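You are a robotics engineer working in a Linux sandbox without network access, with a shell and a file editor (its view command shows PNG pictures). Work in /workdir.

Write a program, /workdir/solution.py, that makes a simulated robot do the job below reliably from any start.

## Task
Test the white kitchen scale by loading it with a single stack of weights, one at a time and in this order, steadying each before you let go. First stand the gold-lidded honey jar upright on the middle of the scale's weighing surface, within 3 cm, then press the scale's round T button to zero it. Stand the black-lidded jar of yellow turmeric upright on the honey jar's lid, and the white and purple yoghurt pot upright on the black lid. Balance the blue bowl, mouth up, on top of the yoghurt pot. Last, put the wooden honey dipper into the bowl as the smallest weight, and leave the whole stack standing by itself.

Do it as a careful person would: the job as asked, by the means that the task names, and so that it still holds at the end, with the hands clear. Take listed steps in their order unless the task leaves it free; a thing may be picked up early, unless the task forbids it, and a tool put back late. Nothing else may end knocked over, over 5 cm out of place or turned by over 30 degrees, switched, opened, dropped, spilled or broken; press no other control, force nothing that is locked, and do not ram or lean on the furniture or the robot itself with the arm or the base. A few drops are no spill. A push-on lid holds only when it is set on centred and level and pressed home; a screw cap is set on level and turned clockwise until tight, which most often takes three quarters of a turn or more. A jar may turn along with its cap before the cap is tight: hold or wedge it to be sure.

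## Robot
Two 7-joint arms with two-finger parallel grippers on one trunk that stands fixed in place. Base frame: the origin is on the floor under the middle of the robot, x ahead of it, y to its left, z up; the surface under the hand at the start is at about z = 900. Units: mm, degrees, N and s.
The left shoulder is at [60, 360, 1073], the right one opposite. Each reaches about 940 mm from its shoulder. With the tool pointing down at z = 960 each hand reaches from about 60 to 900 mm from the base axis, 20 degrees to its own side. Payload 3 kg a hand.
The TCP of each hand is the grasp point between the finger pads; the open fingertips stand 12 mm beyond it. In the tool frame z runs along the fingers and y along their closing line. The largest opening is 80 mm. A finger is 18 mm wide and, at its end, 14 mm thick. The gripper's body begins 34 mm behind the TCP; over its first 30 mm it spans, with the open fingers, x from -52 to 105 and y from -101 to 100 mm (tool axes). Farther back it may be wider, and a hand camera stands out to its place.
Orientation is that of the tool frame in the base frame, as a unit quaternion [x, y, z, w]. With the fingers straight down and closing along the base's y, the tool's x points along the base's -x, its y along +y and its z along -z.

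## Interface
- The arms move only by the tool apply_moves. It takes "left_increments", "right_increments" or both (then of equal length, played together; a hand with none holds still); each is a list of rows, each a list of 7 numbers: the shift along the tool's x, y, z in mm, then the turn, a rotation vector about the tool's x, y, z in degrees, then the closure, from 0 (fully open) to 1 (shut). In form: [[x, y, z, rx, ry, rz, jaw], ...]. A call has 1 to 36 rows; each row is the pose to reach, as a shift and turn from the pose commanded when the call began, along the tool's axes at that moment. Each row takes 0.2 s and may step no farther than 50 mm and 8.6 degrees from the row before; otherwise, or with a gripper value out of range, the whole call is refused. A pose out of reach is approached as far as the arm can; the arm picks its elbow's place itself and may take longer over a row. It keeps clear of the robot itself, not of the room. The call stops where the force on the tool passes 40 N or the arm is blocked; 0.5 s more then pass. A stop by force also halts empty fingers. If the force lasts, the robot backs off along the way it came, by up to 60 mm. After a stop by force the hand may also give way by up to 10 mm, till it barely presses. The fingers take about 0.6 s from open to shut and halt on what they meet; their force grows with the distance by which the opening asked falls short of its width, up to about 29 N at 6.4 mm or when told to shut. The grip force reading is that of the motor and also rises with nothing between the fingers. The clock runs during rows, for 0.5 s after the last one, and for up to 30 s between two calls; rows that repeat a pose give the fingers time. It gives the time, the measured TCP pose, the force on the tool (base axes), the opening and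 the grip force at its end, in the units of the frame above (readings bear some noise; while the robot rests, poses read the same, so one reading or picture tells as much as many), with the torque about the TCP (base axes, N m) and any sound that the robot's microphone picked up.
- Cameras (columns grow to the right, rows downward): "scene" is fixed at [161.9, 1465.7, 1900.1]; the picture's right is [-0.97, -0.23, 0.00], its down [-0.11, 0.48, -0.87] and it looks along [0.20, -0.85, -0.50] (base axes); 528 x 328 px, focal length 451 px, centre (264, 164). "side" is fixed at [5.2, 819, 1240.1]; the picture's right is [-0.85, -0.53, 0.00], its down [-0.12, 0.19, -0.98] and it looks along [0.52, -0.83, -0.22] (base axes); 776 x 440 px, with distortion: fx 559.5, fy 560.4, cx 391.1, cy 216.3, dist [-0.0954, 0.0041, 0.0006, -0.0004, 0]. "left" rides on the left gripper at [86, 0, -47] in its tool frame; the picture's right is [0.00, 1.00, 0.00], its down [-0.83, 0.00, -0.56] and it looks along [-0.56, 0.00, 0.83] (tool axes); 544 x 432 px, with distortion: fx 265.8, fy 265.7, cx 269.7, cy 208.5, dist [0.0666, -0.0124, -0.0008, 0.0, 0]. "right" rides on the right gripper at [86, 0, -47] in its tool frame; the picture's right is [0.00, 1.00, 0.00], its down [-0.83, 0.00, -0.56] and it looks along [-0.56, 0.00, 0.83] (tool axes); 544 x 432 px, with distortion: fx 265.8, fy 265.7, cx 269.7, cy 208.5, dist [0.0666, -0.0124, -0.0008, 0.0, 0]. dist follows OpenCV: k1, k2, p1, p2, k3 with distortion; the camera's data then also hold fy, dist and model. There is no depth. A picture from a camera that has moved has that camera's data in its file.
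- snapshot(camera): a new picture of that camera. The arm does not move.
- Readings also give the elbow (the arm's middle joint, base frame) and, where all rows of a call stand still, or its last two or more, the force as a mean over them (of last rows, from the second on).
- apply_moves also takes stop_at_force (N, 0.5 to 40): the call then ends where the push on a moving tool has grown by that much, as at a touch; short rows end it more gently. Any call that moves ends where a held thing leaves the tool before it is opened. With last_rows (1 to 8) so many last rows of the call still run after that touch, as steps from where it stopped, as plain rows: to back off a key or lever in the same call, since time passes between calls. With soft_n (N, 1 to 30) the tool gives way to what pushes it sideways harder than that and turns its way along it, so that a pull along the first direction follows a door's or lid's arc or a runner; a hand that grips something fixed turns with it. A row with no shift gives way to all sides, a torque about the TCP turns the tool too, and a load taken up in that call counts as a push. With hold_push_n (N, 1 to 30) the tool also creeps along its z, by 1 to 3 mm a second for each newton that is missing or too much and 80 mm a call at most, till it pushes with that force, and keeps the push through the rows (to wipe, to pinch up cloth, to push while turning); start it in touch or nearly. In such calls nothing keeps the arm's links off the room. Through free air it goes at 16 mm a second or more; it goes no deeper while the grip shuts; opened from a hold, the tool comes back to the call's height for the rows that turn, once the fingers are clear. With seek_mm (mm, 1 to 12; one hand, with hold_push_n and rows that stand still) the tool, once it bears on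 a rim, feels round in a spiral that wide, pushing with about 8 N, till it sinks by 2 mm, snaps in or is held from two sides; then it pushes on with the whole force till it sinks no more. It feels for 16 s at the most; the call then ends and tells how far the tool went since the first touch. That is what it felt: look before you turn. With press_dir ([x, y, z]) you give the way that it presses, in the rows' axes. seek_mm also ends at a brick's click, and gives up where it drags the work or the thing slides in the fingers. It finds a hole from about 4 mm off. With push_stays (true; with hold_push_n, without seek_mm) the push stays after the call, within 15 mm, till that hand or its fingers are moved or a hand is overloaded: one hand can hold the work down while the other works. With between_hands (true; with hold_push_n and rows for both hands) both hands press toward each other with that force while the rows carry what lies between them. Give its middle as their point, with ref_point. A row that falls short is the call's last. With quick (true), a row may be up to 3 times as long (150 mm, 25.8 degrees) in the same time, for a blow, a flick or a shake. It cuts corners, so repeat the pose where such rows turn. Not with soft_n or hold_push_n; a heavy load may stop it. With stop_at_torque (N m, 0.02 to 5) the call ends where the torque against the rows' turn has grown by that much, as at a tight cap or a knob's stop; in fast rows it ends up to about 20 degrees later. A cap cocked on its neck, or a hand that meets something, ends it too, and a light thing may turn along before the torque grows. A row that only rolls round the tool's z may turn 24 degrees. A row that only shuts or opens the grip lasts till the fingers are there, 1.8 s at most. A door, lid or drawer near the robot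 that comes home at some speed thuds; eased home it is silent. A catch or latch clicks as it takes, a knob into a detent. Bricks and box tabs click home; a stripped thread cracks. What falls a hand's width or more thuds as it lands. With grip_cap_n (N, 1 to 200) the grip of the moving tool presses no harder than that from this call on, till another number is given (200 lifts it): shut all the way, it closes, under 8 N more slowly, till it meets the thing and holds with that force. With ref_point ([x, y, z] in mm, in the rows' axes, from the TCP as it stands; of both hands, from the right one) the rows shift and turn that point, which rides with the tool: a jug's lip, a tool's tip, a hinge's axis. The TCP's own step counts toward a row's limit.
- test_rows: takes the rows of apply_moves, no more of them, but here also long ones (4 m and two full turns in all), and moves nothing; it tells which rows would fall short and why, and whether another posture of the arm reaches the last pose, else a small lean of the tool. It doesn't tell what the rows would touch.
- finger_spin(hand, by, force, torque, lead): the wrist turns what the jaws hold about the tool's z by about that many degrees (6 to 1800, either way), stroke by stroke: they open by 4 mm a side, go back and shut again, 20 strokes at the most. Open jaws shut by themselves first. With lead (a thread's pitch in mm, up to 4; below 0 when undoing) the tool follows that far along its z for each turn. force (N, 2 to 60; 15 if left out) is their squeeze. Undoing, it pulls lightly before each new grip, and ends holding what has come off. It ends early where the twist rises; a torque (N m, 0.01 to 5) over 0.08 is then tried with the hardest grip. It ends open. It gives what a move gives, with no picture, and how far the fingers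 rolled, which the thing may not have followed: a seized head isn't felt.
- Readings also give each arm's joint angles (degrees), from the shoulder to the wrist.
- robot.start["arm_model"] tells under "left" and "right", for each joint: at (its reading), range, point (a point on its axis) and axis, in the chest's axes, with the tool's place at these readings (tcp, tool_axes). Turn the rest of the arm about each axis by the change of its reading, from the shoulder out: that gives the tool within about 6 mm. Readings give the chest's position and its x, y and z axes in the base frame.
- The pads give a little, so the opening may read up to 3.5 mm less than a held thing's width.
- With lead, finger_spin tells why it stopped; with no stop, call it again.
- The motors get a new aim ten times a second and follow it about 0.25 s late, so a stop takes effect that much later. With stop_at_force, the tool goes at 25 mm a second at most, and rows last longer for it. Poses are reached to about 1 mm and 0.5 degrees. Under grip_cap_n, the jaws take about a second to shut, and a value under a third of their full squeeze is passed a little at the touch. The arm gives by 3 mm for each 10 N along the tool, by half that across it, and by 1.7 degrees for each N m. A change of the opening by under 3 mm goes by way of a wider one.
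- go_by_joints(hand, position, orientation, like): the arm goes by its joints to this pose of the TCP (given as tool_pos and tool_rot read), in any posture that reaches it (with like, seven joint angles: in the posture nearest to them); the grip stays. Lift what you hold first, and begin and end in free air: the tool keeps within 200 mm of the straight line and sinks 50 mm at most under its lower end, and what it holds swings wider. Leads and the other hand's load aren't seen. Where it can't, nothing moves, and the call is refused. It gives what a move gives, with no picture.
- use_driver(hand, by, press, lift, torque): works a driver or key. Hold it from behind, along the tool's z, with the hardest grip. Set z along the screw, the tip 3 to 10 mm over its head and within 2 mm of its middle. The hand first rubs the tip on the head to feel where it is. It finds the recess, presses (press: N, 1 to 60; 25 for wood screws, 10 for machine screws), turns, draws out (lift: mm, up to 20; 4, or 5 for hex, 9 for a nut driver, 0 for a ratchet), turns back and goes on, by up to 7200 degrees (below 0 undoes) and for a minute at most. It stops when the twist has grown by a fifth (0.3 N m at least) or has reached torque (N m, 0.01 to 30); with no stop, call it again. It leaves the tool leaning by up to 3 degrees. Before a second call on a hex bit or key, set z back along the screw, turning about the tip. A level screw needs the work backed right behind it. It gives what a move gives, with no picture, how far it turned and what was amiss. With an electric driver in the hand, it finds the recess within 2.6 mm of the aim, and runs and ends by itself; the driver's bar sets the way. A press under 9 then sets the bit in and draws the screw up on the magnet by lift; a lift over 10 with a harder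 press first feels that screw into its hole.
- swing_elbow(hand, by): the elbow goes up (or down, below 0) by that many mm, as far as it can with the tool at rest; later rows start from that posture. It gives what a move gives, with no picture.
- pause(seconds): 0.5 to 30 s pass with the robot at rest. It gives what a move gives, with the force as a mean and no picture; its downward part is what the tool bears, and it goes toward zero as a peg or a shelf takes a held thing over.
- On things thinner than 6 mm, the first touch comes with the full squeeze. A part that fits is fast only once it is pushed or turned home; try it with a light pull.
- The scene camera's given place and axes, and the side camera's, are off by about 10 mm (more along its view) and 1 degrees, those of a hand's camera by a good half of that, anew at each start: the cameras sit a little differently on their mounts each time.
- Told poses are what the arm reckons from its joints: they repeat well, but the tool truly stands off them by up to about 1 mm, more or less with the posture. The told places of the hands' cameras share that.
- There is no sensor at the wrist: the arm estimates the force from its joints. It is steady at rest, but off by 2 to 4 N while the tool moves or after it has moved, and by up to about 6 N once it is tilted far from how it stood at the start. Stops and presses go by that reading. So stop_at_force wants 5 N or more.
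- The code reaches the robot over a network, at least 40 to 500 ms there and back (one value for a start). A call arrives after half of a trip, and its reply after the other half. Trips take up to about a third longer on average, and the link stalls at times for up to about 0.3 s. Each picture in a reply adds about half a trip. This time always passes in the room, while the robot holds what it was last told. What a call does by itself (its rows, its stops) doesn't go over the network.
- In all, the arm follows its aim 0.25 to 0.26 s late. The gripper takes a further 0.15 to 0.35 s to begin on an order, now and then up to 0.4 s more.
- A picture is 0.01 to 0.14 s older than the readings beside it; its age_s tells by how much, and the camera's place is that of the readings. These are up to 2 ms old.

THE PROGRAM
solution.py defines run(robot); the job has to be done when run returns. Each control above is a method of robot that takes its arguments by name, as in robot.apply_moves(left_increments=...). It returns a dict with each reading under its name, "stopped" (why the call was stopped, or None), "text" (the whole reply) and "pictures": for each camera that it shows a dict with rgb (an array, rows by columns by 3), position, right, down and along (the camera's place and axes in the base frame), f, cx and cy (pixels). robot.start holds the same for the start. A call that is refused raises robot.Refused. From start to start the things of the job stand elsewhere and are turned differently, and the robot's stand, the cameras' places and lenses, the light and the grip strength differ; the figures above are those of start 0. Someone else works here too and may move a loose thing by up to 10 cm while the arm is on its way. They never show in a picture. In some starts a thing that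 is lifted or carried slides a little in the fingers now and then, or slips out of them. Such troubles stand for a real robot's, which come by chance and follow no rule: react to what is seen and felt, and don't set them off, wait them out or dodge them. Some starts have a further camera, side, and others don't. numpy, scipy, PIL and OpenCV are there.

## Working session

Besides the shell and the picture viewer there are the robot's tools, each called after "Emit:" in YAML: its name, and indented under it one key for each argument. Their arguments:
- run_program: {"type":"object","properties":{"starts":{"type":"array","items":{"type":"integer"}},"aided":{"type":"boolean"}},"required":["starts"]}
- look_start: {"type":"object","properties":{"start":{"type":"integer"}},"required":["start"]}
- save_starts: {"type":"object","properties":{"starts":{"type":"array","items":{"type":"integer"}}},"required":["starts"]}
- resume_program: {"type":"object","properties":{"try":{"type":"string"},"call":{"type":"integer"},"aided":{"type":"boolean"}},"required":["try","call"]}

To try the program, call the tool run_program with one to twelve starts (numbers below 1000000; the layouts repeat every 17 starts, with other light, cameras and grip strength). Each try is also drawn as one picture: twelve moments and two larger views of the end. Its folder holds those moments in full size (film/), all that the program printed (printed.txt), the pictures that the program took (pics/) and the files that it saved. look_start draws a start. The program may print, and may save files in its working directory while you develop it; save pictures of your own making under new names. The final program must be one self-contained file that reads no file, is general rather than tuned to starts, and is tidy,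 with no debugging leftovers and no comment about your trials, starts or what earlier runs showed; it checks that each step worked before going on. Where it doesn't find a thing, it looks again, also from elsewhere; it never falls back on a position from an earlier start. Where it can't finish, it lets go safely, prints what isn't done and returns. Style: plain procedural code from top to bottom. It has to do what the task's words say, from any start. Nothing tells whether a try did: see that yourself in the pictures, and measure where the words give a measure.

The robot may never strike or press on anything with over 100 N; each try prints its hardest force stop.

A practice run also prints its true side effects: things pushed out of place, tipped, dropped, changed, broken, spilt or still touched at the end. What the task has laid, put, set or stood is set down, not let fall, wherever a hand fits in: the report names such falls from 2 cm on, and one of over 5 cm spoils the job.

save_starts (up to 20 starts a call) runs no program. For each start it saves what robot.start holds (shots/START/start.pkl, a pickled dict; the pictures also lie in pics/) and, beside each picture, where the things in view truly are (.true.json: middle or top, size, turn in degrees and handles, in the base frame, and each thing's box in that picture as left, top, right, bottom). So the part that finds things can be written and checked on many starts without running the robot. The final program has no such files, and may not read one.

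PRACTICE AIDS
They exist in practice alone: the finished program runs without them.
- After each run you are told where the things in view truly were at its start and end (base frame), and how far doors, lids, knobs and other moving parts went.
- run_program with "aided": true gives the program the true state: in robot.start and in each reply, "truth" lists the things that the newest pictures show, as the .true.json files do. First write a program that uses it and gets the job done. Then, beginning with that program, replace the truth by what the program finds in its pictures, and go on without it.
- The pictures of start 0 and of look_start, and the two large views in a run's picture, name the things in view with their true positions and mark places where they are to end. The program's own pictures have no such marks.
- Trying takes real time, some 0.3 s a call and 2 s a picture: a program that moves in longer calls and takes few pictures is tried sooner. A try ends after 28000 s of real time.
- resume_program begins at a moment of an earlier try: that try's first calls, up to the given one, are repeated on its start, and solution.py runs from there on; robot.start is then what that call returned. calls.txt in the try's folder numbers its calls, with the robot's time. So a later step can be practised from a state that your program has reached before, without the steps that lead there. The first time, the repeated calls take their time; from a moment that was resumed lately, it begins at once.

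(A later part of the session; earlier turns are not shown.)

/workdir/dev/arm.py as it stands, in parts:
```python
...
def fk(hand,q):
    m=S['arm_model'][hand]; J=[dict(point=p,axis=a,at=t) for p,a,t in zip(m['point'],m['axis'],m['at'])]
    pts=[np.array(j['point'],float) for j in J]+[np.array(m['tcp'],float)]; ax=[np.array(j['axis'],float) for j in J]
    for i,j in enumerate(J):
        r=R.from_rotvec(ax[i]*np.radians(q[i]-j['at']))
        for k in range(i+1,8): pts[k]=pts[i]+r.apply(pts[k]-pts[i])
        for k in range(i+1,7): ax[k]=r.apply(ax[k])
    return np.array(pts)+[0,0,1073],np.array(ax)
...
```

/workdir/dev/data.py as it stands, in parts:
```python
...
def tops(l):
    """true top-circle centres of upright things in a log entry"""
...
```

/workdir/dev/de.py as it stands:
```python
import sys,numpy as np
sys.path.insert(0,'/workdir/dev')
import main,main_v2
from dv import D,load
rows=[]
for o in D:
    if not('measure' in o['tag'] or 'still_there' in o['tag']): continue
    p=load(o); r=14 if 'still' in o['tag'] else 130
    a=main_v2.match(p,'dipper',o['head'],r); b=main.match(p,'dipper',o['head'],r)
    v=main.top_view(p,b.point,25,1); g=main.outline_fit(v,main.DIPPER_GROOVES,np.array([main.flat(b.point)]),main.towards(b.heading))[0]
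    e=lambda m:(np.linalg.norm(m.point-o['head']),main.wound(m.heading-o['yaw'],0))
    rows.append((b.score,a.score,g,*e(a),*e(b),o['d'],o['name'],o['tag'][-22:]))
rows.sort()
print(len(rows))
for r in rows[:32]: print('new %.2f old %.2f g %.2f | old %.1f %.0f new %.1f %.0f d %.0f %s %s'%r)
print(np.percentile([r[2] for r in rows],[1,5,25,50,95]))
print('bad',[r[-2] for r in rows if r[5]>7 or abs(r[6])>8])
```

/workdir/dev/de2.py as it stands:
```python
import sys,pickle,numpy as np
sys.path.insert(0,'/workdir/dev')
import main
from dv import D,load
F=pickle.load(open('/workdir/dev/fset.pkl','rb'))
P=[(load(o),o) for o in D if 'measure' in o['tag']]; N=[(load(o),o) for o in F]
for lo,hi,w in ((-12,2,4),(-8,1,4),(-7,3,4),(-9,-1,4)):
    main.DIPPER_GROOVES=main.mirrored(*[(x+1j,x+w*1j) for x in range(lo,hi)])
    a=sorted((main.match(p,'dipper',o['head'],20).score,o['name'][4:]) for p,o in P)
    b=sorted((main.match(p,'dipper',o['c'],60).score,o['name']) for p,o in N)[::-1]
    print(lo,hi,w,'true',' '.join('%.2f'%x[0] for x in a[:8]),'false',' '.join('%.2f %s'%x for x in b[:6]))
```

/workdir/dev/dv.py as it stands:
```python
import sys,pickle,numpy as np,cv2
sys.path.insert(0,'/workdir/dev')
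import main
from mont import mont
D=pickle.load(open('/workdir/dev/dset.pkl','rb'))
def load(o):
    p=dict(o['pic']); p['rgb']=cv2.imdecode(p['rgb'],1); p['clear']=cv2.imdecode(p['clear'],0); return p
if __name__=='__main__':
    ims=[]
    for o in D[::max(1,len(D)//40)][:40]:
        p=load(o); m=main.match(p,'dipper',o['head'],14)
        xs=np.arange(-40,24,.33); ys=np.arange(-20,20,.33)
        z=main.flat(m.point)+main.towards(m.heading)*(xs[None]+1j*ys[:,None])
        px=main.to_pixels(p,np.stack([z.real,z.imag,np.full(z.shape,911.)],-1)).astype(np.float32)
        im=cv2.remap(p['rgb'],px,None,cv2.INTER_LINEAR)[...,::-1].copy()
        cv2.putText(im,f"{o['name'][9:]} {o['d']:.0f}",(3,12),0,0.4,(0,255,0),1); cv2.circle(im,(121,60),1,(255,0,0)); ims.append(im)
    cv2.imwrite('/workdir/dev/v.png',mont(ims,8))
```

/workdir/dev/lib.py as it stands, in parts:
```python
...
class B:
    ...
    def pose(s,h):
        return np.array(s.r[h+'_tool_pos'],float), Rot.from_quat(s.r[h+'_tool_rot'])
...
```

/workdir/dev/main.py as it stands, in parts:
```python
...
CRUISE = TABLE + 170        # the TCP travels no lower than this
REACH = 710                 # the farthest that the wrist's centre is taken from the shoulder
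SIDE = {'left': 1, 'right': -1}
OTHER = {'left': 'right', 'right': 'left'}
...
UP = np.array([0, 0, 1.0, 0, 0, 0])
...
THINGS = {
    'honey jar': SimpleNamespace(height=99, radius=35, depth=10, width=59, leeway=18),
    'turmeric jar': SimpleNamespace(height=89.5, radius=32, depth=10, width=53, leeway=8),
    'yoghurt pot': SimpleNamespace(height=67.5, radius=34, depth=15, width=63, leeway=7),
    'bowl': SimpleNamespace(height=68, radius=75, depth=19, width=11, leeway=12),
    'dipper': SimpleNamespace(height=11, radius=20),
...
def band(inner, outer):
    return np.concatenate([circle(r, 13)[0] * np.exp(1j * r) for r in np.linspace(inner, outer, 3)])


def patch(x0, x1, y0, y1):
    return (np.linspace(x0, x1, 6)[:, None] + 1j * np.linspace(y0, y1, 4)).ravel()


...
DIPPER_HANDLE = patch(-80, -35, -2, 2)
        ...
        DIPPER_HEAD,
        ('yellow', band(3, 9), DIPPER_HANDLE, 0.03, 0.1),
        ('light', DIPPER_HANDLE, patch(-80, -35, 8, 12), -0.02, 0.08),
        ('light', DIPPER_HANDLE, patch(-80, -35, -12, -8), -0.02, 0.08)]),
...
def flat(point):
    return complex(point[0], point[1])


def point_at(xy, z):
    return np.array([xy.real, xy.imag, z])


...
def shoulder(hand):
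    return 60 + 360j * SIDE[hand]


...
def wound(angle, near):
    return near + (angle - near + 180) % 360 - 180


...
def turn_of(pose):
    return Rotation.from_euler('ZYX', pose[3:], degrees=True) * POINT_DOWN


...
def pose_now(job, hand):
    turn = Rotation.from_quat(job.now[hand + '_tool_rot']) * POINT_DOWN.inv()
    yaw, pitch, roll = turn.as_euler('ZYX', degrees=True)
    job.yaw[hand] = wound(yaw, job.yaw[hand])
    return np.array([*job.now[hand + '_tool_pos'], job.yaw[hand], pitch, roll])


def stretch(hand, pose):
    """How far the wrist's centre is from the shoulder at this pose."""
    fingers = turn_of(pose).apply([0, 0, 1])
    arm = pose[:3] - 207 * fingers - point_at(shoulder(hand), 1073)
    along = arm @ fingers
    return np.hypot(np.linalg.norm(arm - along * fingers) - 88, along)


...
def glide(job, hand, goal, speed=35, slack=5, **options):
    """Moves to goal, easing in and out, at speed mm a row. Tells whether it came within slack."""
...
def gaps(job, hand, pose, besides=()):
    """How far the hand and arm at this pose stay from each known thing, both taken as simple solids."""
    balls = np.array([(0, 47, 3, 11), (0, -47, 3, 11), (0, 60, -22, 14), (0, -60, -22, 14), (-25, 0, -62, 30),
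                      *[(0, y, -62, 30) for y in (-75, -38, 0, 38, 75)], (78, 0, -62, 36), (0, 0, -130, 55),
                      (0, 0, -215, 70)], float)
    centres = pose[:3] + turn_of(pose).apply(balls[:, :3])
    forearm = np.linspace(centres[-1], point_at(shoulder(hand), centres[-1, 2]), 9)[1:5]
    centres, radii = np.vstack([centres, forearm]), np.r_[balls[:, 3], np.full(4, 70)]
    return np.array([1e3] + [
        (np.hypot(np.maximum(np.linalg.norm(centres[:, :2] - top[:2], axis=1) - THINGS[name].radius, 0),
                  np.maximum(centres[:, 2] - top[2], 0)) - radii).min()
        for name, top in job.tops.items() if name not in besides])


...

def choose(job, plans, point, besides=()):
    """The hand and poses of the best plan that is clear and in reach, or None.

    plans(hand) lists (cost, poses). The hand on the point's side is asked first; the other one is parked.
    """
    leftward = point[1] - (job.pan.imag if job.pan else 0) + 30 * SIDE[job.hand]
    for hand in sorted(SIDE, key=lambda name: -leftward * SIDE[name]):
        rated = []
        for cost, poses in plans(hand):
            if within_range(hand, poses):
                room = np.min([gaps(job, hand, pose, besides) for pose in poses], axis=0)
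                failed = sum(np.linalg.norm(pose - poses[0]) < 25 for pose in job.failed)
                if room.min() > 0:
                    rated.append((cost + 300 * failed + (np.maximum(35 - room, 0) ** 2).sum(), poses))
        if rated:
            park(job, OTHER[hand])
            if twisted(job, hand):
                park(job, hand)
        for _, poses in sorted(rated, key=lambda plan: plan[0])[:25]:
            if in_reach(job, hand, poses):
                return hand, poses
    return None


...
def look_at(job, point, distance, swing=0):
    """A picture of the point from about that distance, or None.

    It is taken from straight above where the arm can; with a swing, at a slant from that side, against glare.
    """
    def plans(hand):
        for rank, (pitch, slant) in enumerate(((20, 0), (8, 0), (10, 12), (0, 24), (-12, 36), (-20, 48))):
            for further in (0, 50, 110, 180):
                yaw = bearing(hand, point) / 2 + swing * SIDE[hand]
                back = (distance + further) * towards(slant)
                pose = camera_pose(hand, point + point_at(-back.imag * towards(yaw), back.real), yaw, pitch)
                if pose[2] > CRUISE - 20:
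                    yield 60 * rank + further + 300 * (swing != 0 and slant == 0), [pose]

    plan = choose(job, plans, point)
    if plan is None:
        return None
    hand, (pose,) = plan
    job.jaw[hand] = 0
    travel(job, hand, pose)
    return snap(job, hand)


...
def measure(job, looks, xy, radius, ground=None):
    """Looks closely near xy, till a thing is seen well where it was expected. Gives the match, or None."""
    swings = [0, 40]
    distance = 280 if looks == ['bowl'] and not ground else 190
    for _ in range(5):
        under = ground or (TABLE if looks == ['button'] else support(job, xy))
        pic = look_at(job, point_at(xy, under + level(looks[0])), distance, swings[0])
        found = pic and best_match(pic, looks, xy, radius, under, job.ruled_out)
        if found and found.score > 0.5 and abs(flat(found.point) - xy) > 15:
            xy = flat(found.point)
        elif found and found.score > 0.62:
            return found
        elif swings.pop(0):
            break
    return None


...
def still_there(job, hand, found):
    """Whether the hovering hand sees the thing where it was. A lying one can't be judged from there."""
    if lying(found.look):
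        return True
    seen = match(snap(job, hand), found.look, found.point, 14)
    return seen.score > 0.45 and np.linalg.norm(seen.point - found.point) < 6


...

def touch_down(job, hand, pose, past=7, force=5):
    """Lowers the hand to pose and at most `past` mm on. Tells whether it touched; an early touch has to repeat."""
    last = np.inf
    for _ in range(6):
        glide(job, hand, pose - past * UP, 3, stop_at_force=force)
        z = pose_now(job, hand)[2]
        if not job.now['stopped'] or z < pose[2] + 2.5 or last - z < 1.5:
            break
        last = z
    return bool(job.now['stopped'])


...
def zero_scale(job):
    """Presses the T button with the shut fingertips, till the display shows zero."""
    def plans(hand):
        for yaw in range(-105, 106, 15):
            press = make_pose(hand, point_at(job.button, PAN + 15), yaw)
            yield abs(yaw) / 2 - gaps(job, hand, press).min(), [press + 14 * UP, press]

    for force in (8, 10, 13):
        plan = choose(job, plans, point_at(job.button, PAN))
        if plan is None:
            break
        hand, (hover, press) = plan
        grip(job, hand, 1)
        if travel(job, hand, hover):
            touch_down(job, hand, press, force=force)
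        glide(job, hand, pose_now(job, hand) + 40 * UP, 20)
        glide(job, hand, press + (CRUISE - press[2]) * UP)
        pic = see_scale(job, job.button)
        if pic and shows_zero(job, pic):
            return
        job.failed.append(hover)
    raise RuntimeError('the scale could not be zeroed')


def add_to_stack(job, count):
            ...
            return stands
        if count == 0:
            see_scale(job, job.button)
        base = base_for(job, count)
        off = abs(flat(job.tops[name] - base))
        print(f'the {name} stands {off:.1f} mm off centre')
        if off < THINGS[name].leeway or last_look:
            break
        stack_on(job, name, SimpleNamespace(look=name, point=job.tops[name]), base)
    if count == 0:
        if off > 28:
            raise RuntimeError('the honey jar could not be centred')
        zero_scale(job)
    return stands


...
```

```bash
cd /workdir; python3 - <<'E'
s=open('dev/main.py').read()
s=s.replace('''        ('yellow', band(3, 9), DIPPER_HANDLE, 0.03, 0.1),
''','''        ('yellow', band(3, 9), None, 0.49, 0.37),
        ('yellow', band(3, 9), DIPPER_HANDLE, 0.03, 0.1),
        ('yellow', patch(-34, -18, -2, 2), patch(-34, -22, -14, 14), -0.06, 0.0),
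''')
open('dev/main.py','w').write(s)
E
sed -i 's/^for lo,hi,w in .*/for lo,hi,w in ((-12,2,4),):/' dev/de2.py; python3 dev/de2.py; python3 dev/de.py | head -12
```

```text
-12 2 4 true 0.68 0.73 0.74 0.75 0.75 0.75 0.76 0.80 false 0.70 026_start150#31 0.63 015_start120#31 0.60 022_start120#31 0.57 018_start120#56 0.52 019_start120#49 0.51 018_start120#38
125
new 0.48 old 0.46 g 0.44 | old 9.9 -1 new 9.9 -1 d 128 021_start120#5 /take/still_there/snap
new 0.48 old 0.68 g -0.17 | old 8.7 98 new 12.1 98 d 128 033_start309#38 /take/still_there/snap
new 0.49 old 0.69 g -0.24 | old 8.7 98 new 12.2 99 d 127 033_start309#42 /take/still_there/snap
new 0.52 old 0.48 g 0.50 | old 9.5 0 new 8.6 0 d 162 021_start120#7 /take/still_there/snap
new 0.68 old 0.70 g 0.70 | old 9.9 90 new 3.5 2 d 241 033_start309#43 h/measure/look_at/snap
new 0.70 old 0.70 g 0.72 | old 11.3 93 new 2.7 6 d 165 033_start309#40 /take/still_there/snap
new 0.73 old 0.68 g 0.59 | old 10.0 90 new 3.7 2 d 241 033_start309#41 h/measure/look_at/snap
new 0.74 old 0.69 g 0.71 | old 10.0 90 new 3.5 2 d 241 033_start309#39 h/measure/look_at/snap
new 0.75 old 0.70 g 0.76 | old 11.1 93 new 2.7 7 d 165 033_start309#44 /take/still_there/snap
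new 0.75 old 0.87 g 0.13 | old 8.3 2 new 9.0 2 d 243 031_start157#41 h/measure/look_at/snap
new 0.75 old 0.63 g 0.44 | old 10.2 1 new 10.2 1 d 241 021_start120#4 h/measure/look_at/snap
```

```bash
cd /workdir; python3 - <<'E'
s=open('dev/main.py').read()
def rep(a,b):
    global s
    assert s.count(a)==1,(a,s.count(a)); s=s.replace(a,b)
rep('''def stretch(hand, pose):
    """How far the wrist's centre is from the shoulder at this pose."""
    fingers = turn_of(pose).apply([0, 0, 1])
    arm = pose[:3] - 207 * fingers - point_at(shoulder(hand), 1073)
    along = arm @ fingers
    return np.hypot(np.linalg.norm(arm - along * fingers) - 88, along)
''','''def unit(vector):
    return vector / np.linalg.norm(vector)


def wrist(hand, pose):
    """Where the wrist's centre is at this pose, counted from the shoulder."""
    fingers = turn_of(pose).apply([0, 0, 1])
    arm = pose[:3] - 207 * fingers - point_at(shoulder(hand), SHOULDER_HEIGHT)
    return arm - 88 * unit(arm - (arm @ fingers) * fingers)


def stretch(hand, pose):
    return np.linalg.norm(wrist(hand, pose))


def forearm(hand, pose):
    """Points from the wrist's centre to the elbow, which is taken to stand a little below its highest place."""
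    length, way = stretch(hand, pose), unit(wrist(hand, pose))
    along = (UPPER_ARM ** 2 - FOREARM ** 2 + length ** 2) / (2 * length)
    elbow = along * way + 0.8 * np.sqrt(max(UPPER_ARM ** 2 - along ** 2, 0)) * unit(UP[:3] - way[2] * way)
    return point_at(shoulder(hand), SHOULDER_HEIGHT) + np.linspace(length * way, elbow, 9)
''')
rep('''REACH = 710                 # the farthest that the wrist's centre is taken from the shoulder
''','''SHOULDER_HEIGHT, UPPER_ARM, FOREARM = 1073, 327, 393
REACH = 710                 # the farthest that the wrist's centre is taken from the shoulder
''')
rep('''    """How far the hand and arm at this pose stay from each known thing, both taken as simple solids."""
''','''    """How far the hand and arm at this pose stay from each known thing, both taken as simple solids.

    The things named in besides don't count where the hand is at work on them.
    """
''')
rep('''    centres = pose[:3] + turn_of(pose).apply(balls[:, :3])
    forearm = np.linspace(centres[-1], point_at(shoulder(hand), centres[-1, 2]), 9)[1:5]
    centres, radii = np.vstack([centres, forearm]), np.r_[balls[:, 3], np.full(4, 70)]
    return np.array([1e3] + [
        (np.hypot(np.maximum(np.linalg.norm(centres[:, :2] - top[:2], axis=1) - THINGS[name].radius, 0),
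                  np.maximum(centres[:, 2] - top[2], 0)) - radii).min()
        for name, top in job.tops.items() if name not in besides])
''','''    centres = np.vstack([pose[:3] + turn_of(pose).apply(balls[:, :3]), forearm(hand, pose)])
    radii = np.r_[balls[:, 3], np.full(len(centres) - len(balls), 75)]
    return np.array([1e3] + [
        1e3 if name in besides and abs(flat(top) - flat(pose)) < 100 else
        (np.hypot(np.maximum(np.linalg.norm(centres[:, :2] - top[:2], axis=1) - THINGS[name].radius, 0),
                  np.maximum(centres[:, 2] - top[2], 0)) - radii).min()
        for name, top in job.tops.items()])
''')
rep('''def choose(job, plans, point, besides=()):
    """The hand and poses of the best plan that is clear and in reach, or None.
''','''def choose(job, plans, point, besides=(), margin=0):
    """The hand and poses of the best plan that is clear by margin and in reach, or None.
''')
rep("if room.min() > 0:","if room.min() > margin:")
rep('''    plan = choose(job, plans, point)
    if plan is None:
        return None''','''    plan = choose(job, plans, point, margin=30)
    if plan is None:
        return None''')
rep('''    return seen.score > 0.45 and np.linalg.norm(seen.point - found.point) < 6
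''','''    turned = abs(wound(seen.heading - found.heading, 0))
    return seen.score > 0.45 and np.linalg.norm(seen.point - found.point) < 6 and turned < 12
''')
rep("SimpleNamespace(look=name, point=job.tops[name])","SimpleNamespace(look=name, point=job.tops[name], heading=0)")
rep('''def touch_down(job, hand, pose, past=7, force=5):''','''def touch_down(job, hand, pose, past=7, force=5, speed=3):''')
rep("glide(job, hand, pose - past * UP, 3, stop_at_force=force)","glide(job, hand, pose - past * UP, speed, stop_at_force=force)")
rep("touch_down(job, hand, press, force=force)","touch_down(job, hand, press, force=force, speed=1.2)")
open('dev/main.py','w').write(s)
E
cat > dev/arm2.py <<'E'
import sys,pickle,glob,numpy as np
sys.path.insert(0,'/workdir/dev')
import main
from arm import fk
from types import SimpleNamespace as NS
np.set_printoptions(precision=0,suppress=True,linewidth=200)
R=[]
for f in sorted(glob.glob('/workdir/runs/0[23]*/log.pkl'))[::-1][:45]:
    for i,e in enumerate(pickle.load(open(f,'rb'))):
        h=e.get('cam'); r=e.get('r',{})
        if h not in('left','right') or h+'_tool_rot' not in r: continue
        p=main.pose_now(NS(now=r,yaw={h:0}),h); m=main.forearm(h,p); P=fk(h,r[h+'_joint angles'])[0]
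        mid=(P[4]+P[3])/2
        R.append([np.linalg.norm(m[0]-P[4]),np.linalg.norm(m[4]-mid),m[4][2]-mid[2],np.linalg.norm(m[-1]-P[3]),m[-1][2]-P[3][2],main.stretch(h,p),p[0]])
R=np.array(R); print(len(R)); print('wrist mid midz elbow elbowz stretch x'); print(np.percentile(R,[0,5,50,95,99,100],axis=0))
F=R[R[:,6]>620]; print(np.percentile(F,[0,5,50,95,99,100],axis=0))
L=pickle.load(open('/workdir/runs/033_start309/log.pkl','rb'))
for i in range(21,69):
    r=L[i]['r']; h=L[i]['cam']
    job=NS(now=r,yaw={h:0},tops={'bowl':np.array([539,2,1242.]),'yoghurt pot':np.array([539,0,1174.])})
    p=main.pose_now(job,h)
    if i>33: print(i,p,main.gaps(job,h,p)[1:],end=' | ')
E
python3 dev/arm2.py
```

```text
1628
wrist mid midz elbow elbowz stretch x
[[  0.   6. -56.  11. -58. 228. 276.]
 [  1.  12. -28.  22. -50. 350. 352.]
 [  7.  26. -18.  46. -33. 586. 495.]
 [ 38.  67.  -0. 103.  -2. 701. 738.]
 [ 51. 136.  27. 220.  50. 709. 851.]
 [163. 221.  99. 377. 198. 711. 902.]]
[[  0.   6. -24.  11. -47. 511. 620.]
 [  1.   9. -16.  16. -32. 609. 626.]
 [  4.  16.  -9.  30. -18. 677. 685.]
 [ 24.  55.   4.  87.   8. 708. 852.]
 [ 35.  77.  23. 120.  42. 709. 900.]
 [ 43. 108.  30. 173.  52. 711. 902.]]
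34 [ 521.   -6. 1368.   18.  -12.    0.] [112. 180.] | 35 [ 802. -181. 1076.    6.  -12.   -0.] [ 86. 142.] | 36 [ 851. -177.  988.   50.  -15.   -0.] [117. 156.] | 37 [ 630. -234. 1078.    7.   20.    0.] [ 85. 124.] | 38 [ 553. -212.  978.   98.    0.    0.] [ 68. 108.] | 39 [ 622. -233. 1078.    7.   20.    0.] [ 79. 119.] | 40 [ 552. -211.  978.  -82.   -0.    0.] [24. 63.] | 41 [ 621. -231. 1078.    7.   20.    0.] [ 78. 117.] | 42 [ 552. -208.  979.   99.    0.   -0.] [ 66. 106.] | 43 [ 620. -230. 1078.    7.   20.    0.] [ 77. 116.] | 44 [ 552. -211.  978.  -82.    0.    0.] [25. 64.] | 45 [ 621. -233. 1077.    7.   20.    0.] [ 79. 118.] | 46 [ 579. -256. 1084.  -34.   10.    0.] [111. 150.] | 47 [ 621. -232. 1157.    7.   20.   -0.] [ 78. 123.] | 48 [ 668. -280. 1249.    4.   10.    0.] [155. 221.] | 49 [ 494. -273. 1246.    6.   20.   -0.] [110. 180.] | 50 [ 665. -244. 1107.    6.   20.   -0.] [114. 153.] | 51 [ 464. -239. 1107.    9.   20.    0.] [ 72. 111.] | 52 [ 772. -251. 1110.    4.   -0.   -0.] [144. 206.] | 53 [ 432.  -51. 1244.   17.  -12.   -0.] [35. 99.] | 54 [ 729.   46. 1124.  -12.  -12.    0.] [ 0. 51.] | 55 [ 737.  -10. 1126.   28.  -12.    0.] [-26.  52.] | 56 [ 415.   96. 1162.  -16.  -20.    0.] [ 49. 100.] | 57 [ 658.   81. 1241.   25.    8.    0.] [ 36. 110.] | 58 [ 669.  281. 1249.   -4.   10.    0.] [153. 222.] | 59 [ 495.  272. 1247.   -6.   20.   -0.] [107. 180.] | 60 [ 375.   10. 1109.  -24.    0.   -0.] [34. 77.] | 61 [ 646.  -47. 1212.   14.   10.   -0.] [ 7. 59.] | 62 [ 704.  -75. 1078.  -26.   20.    0.] [19. 59.] | 63 [ 733.  -15. 1098.   13.  -12.    0.] [-30.  43.] | 64 [ 724.   47. 1126.  -12.  -12.   -0.] [ 2. 48.] | 65 [ 732.   -9. 1125.   28.  -12.    0.] [-22.  54.] | 66 [ 664.  244. 1105.   -6.   20.   -0.] [110. 152.] | 67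 [ 465.  239. 1106.   -9.   20.    0.] [ 67. 110.] | 68 [ 772.  251. 1109.   -4.    0.   -0.] [142. 208.] | 
```

```bash
cd /workdir; python3 - <<'E'
s=open('dev/main.py').read()
def rep(a,b):
    global s
    assert s.count(a)==1,(a,s.count(a)); s=s.replace(a,b)
rep('''    swings = [0, 40]
''','''    swings = [40, 0] if len(job.failed) > 1 else [0, 40]        # after repeated misses, from another side first
''')
rep('''        elif swings.pop(0):
            break
    return None
''','''        elif len(swings) == 1:
            break
        else:
            del swings[0]
    return None
''')
open('dev/main.py','w').write(s)
E
awk 'length>120' dev/main.py; python3 -m pyflakes dev/main.py 2>&1 | head; printf "import sys; sys.path.insert(0,'/workdir/dev')\nfrom wrap import run\n" > solution.py
```

```text
python3.13: No module named pyflakes
```

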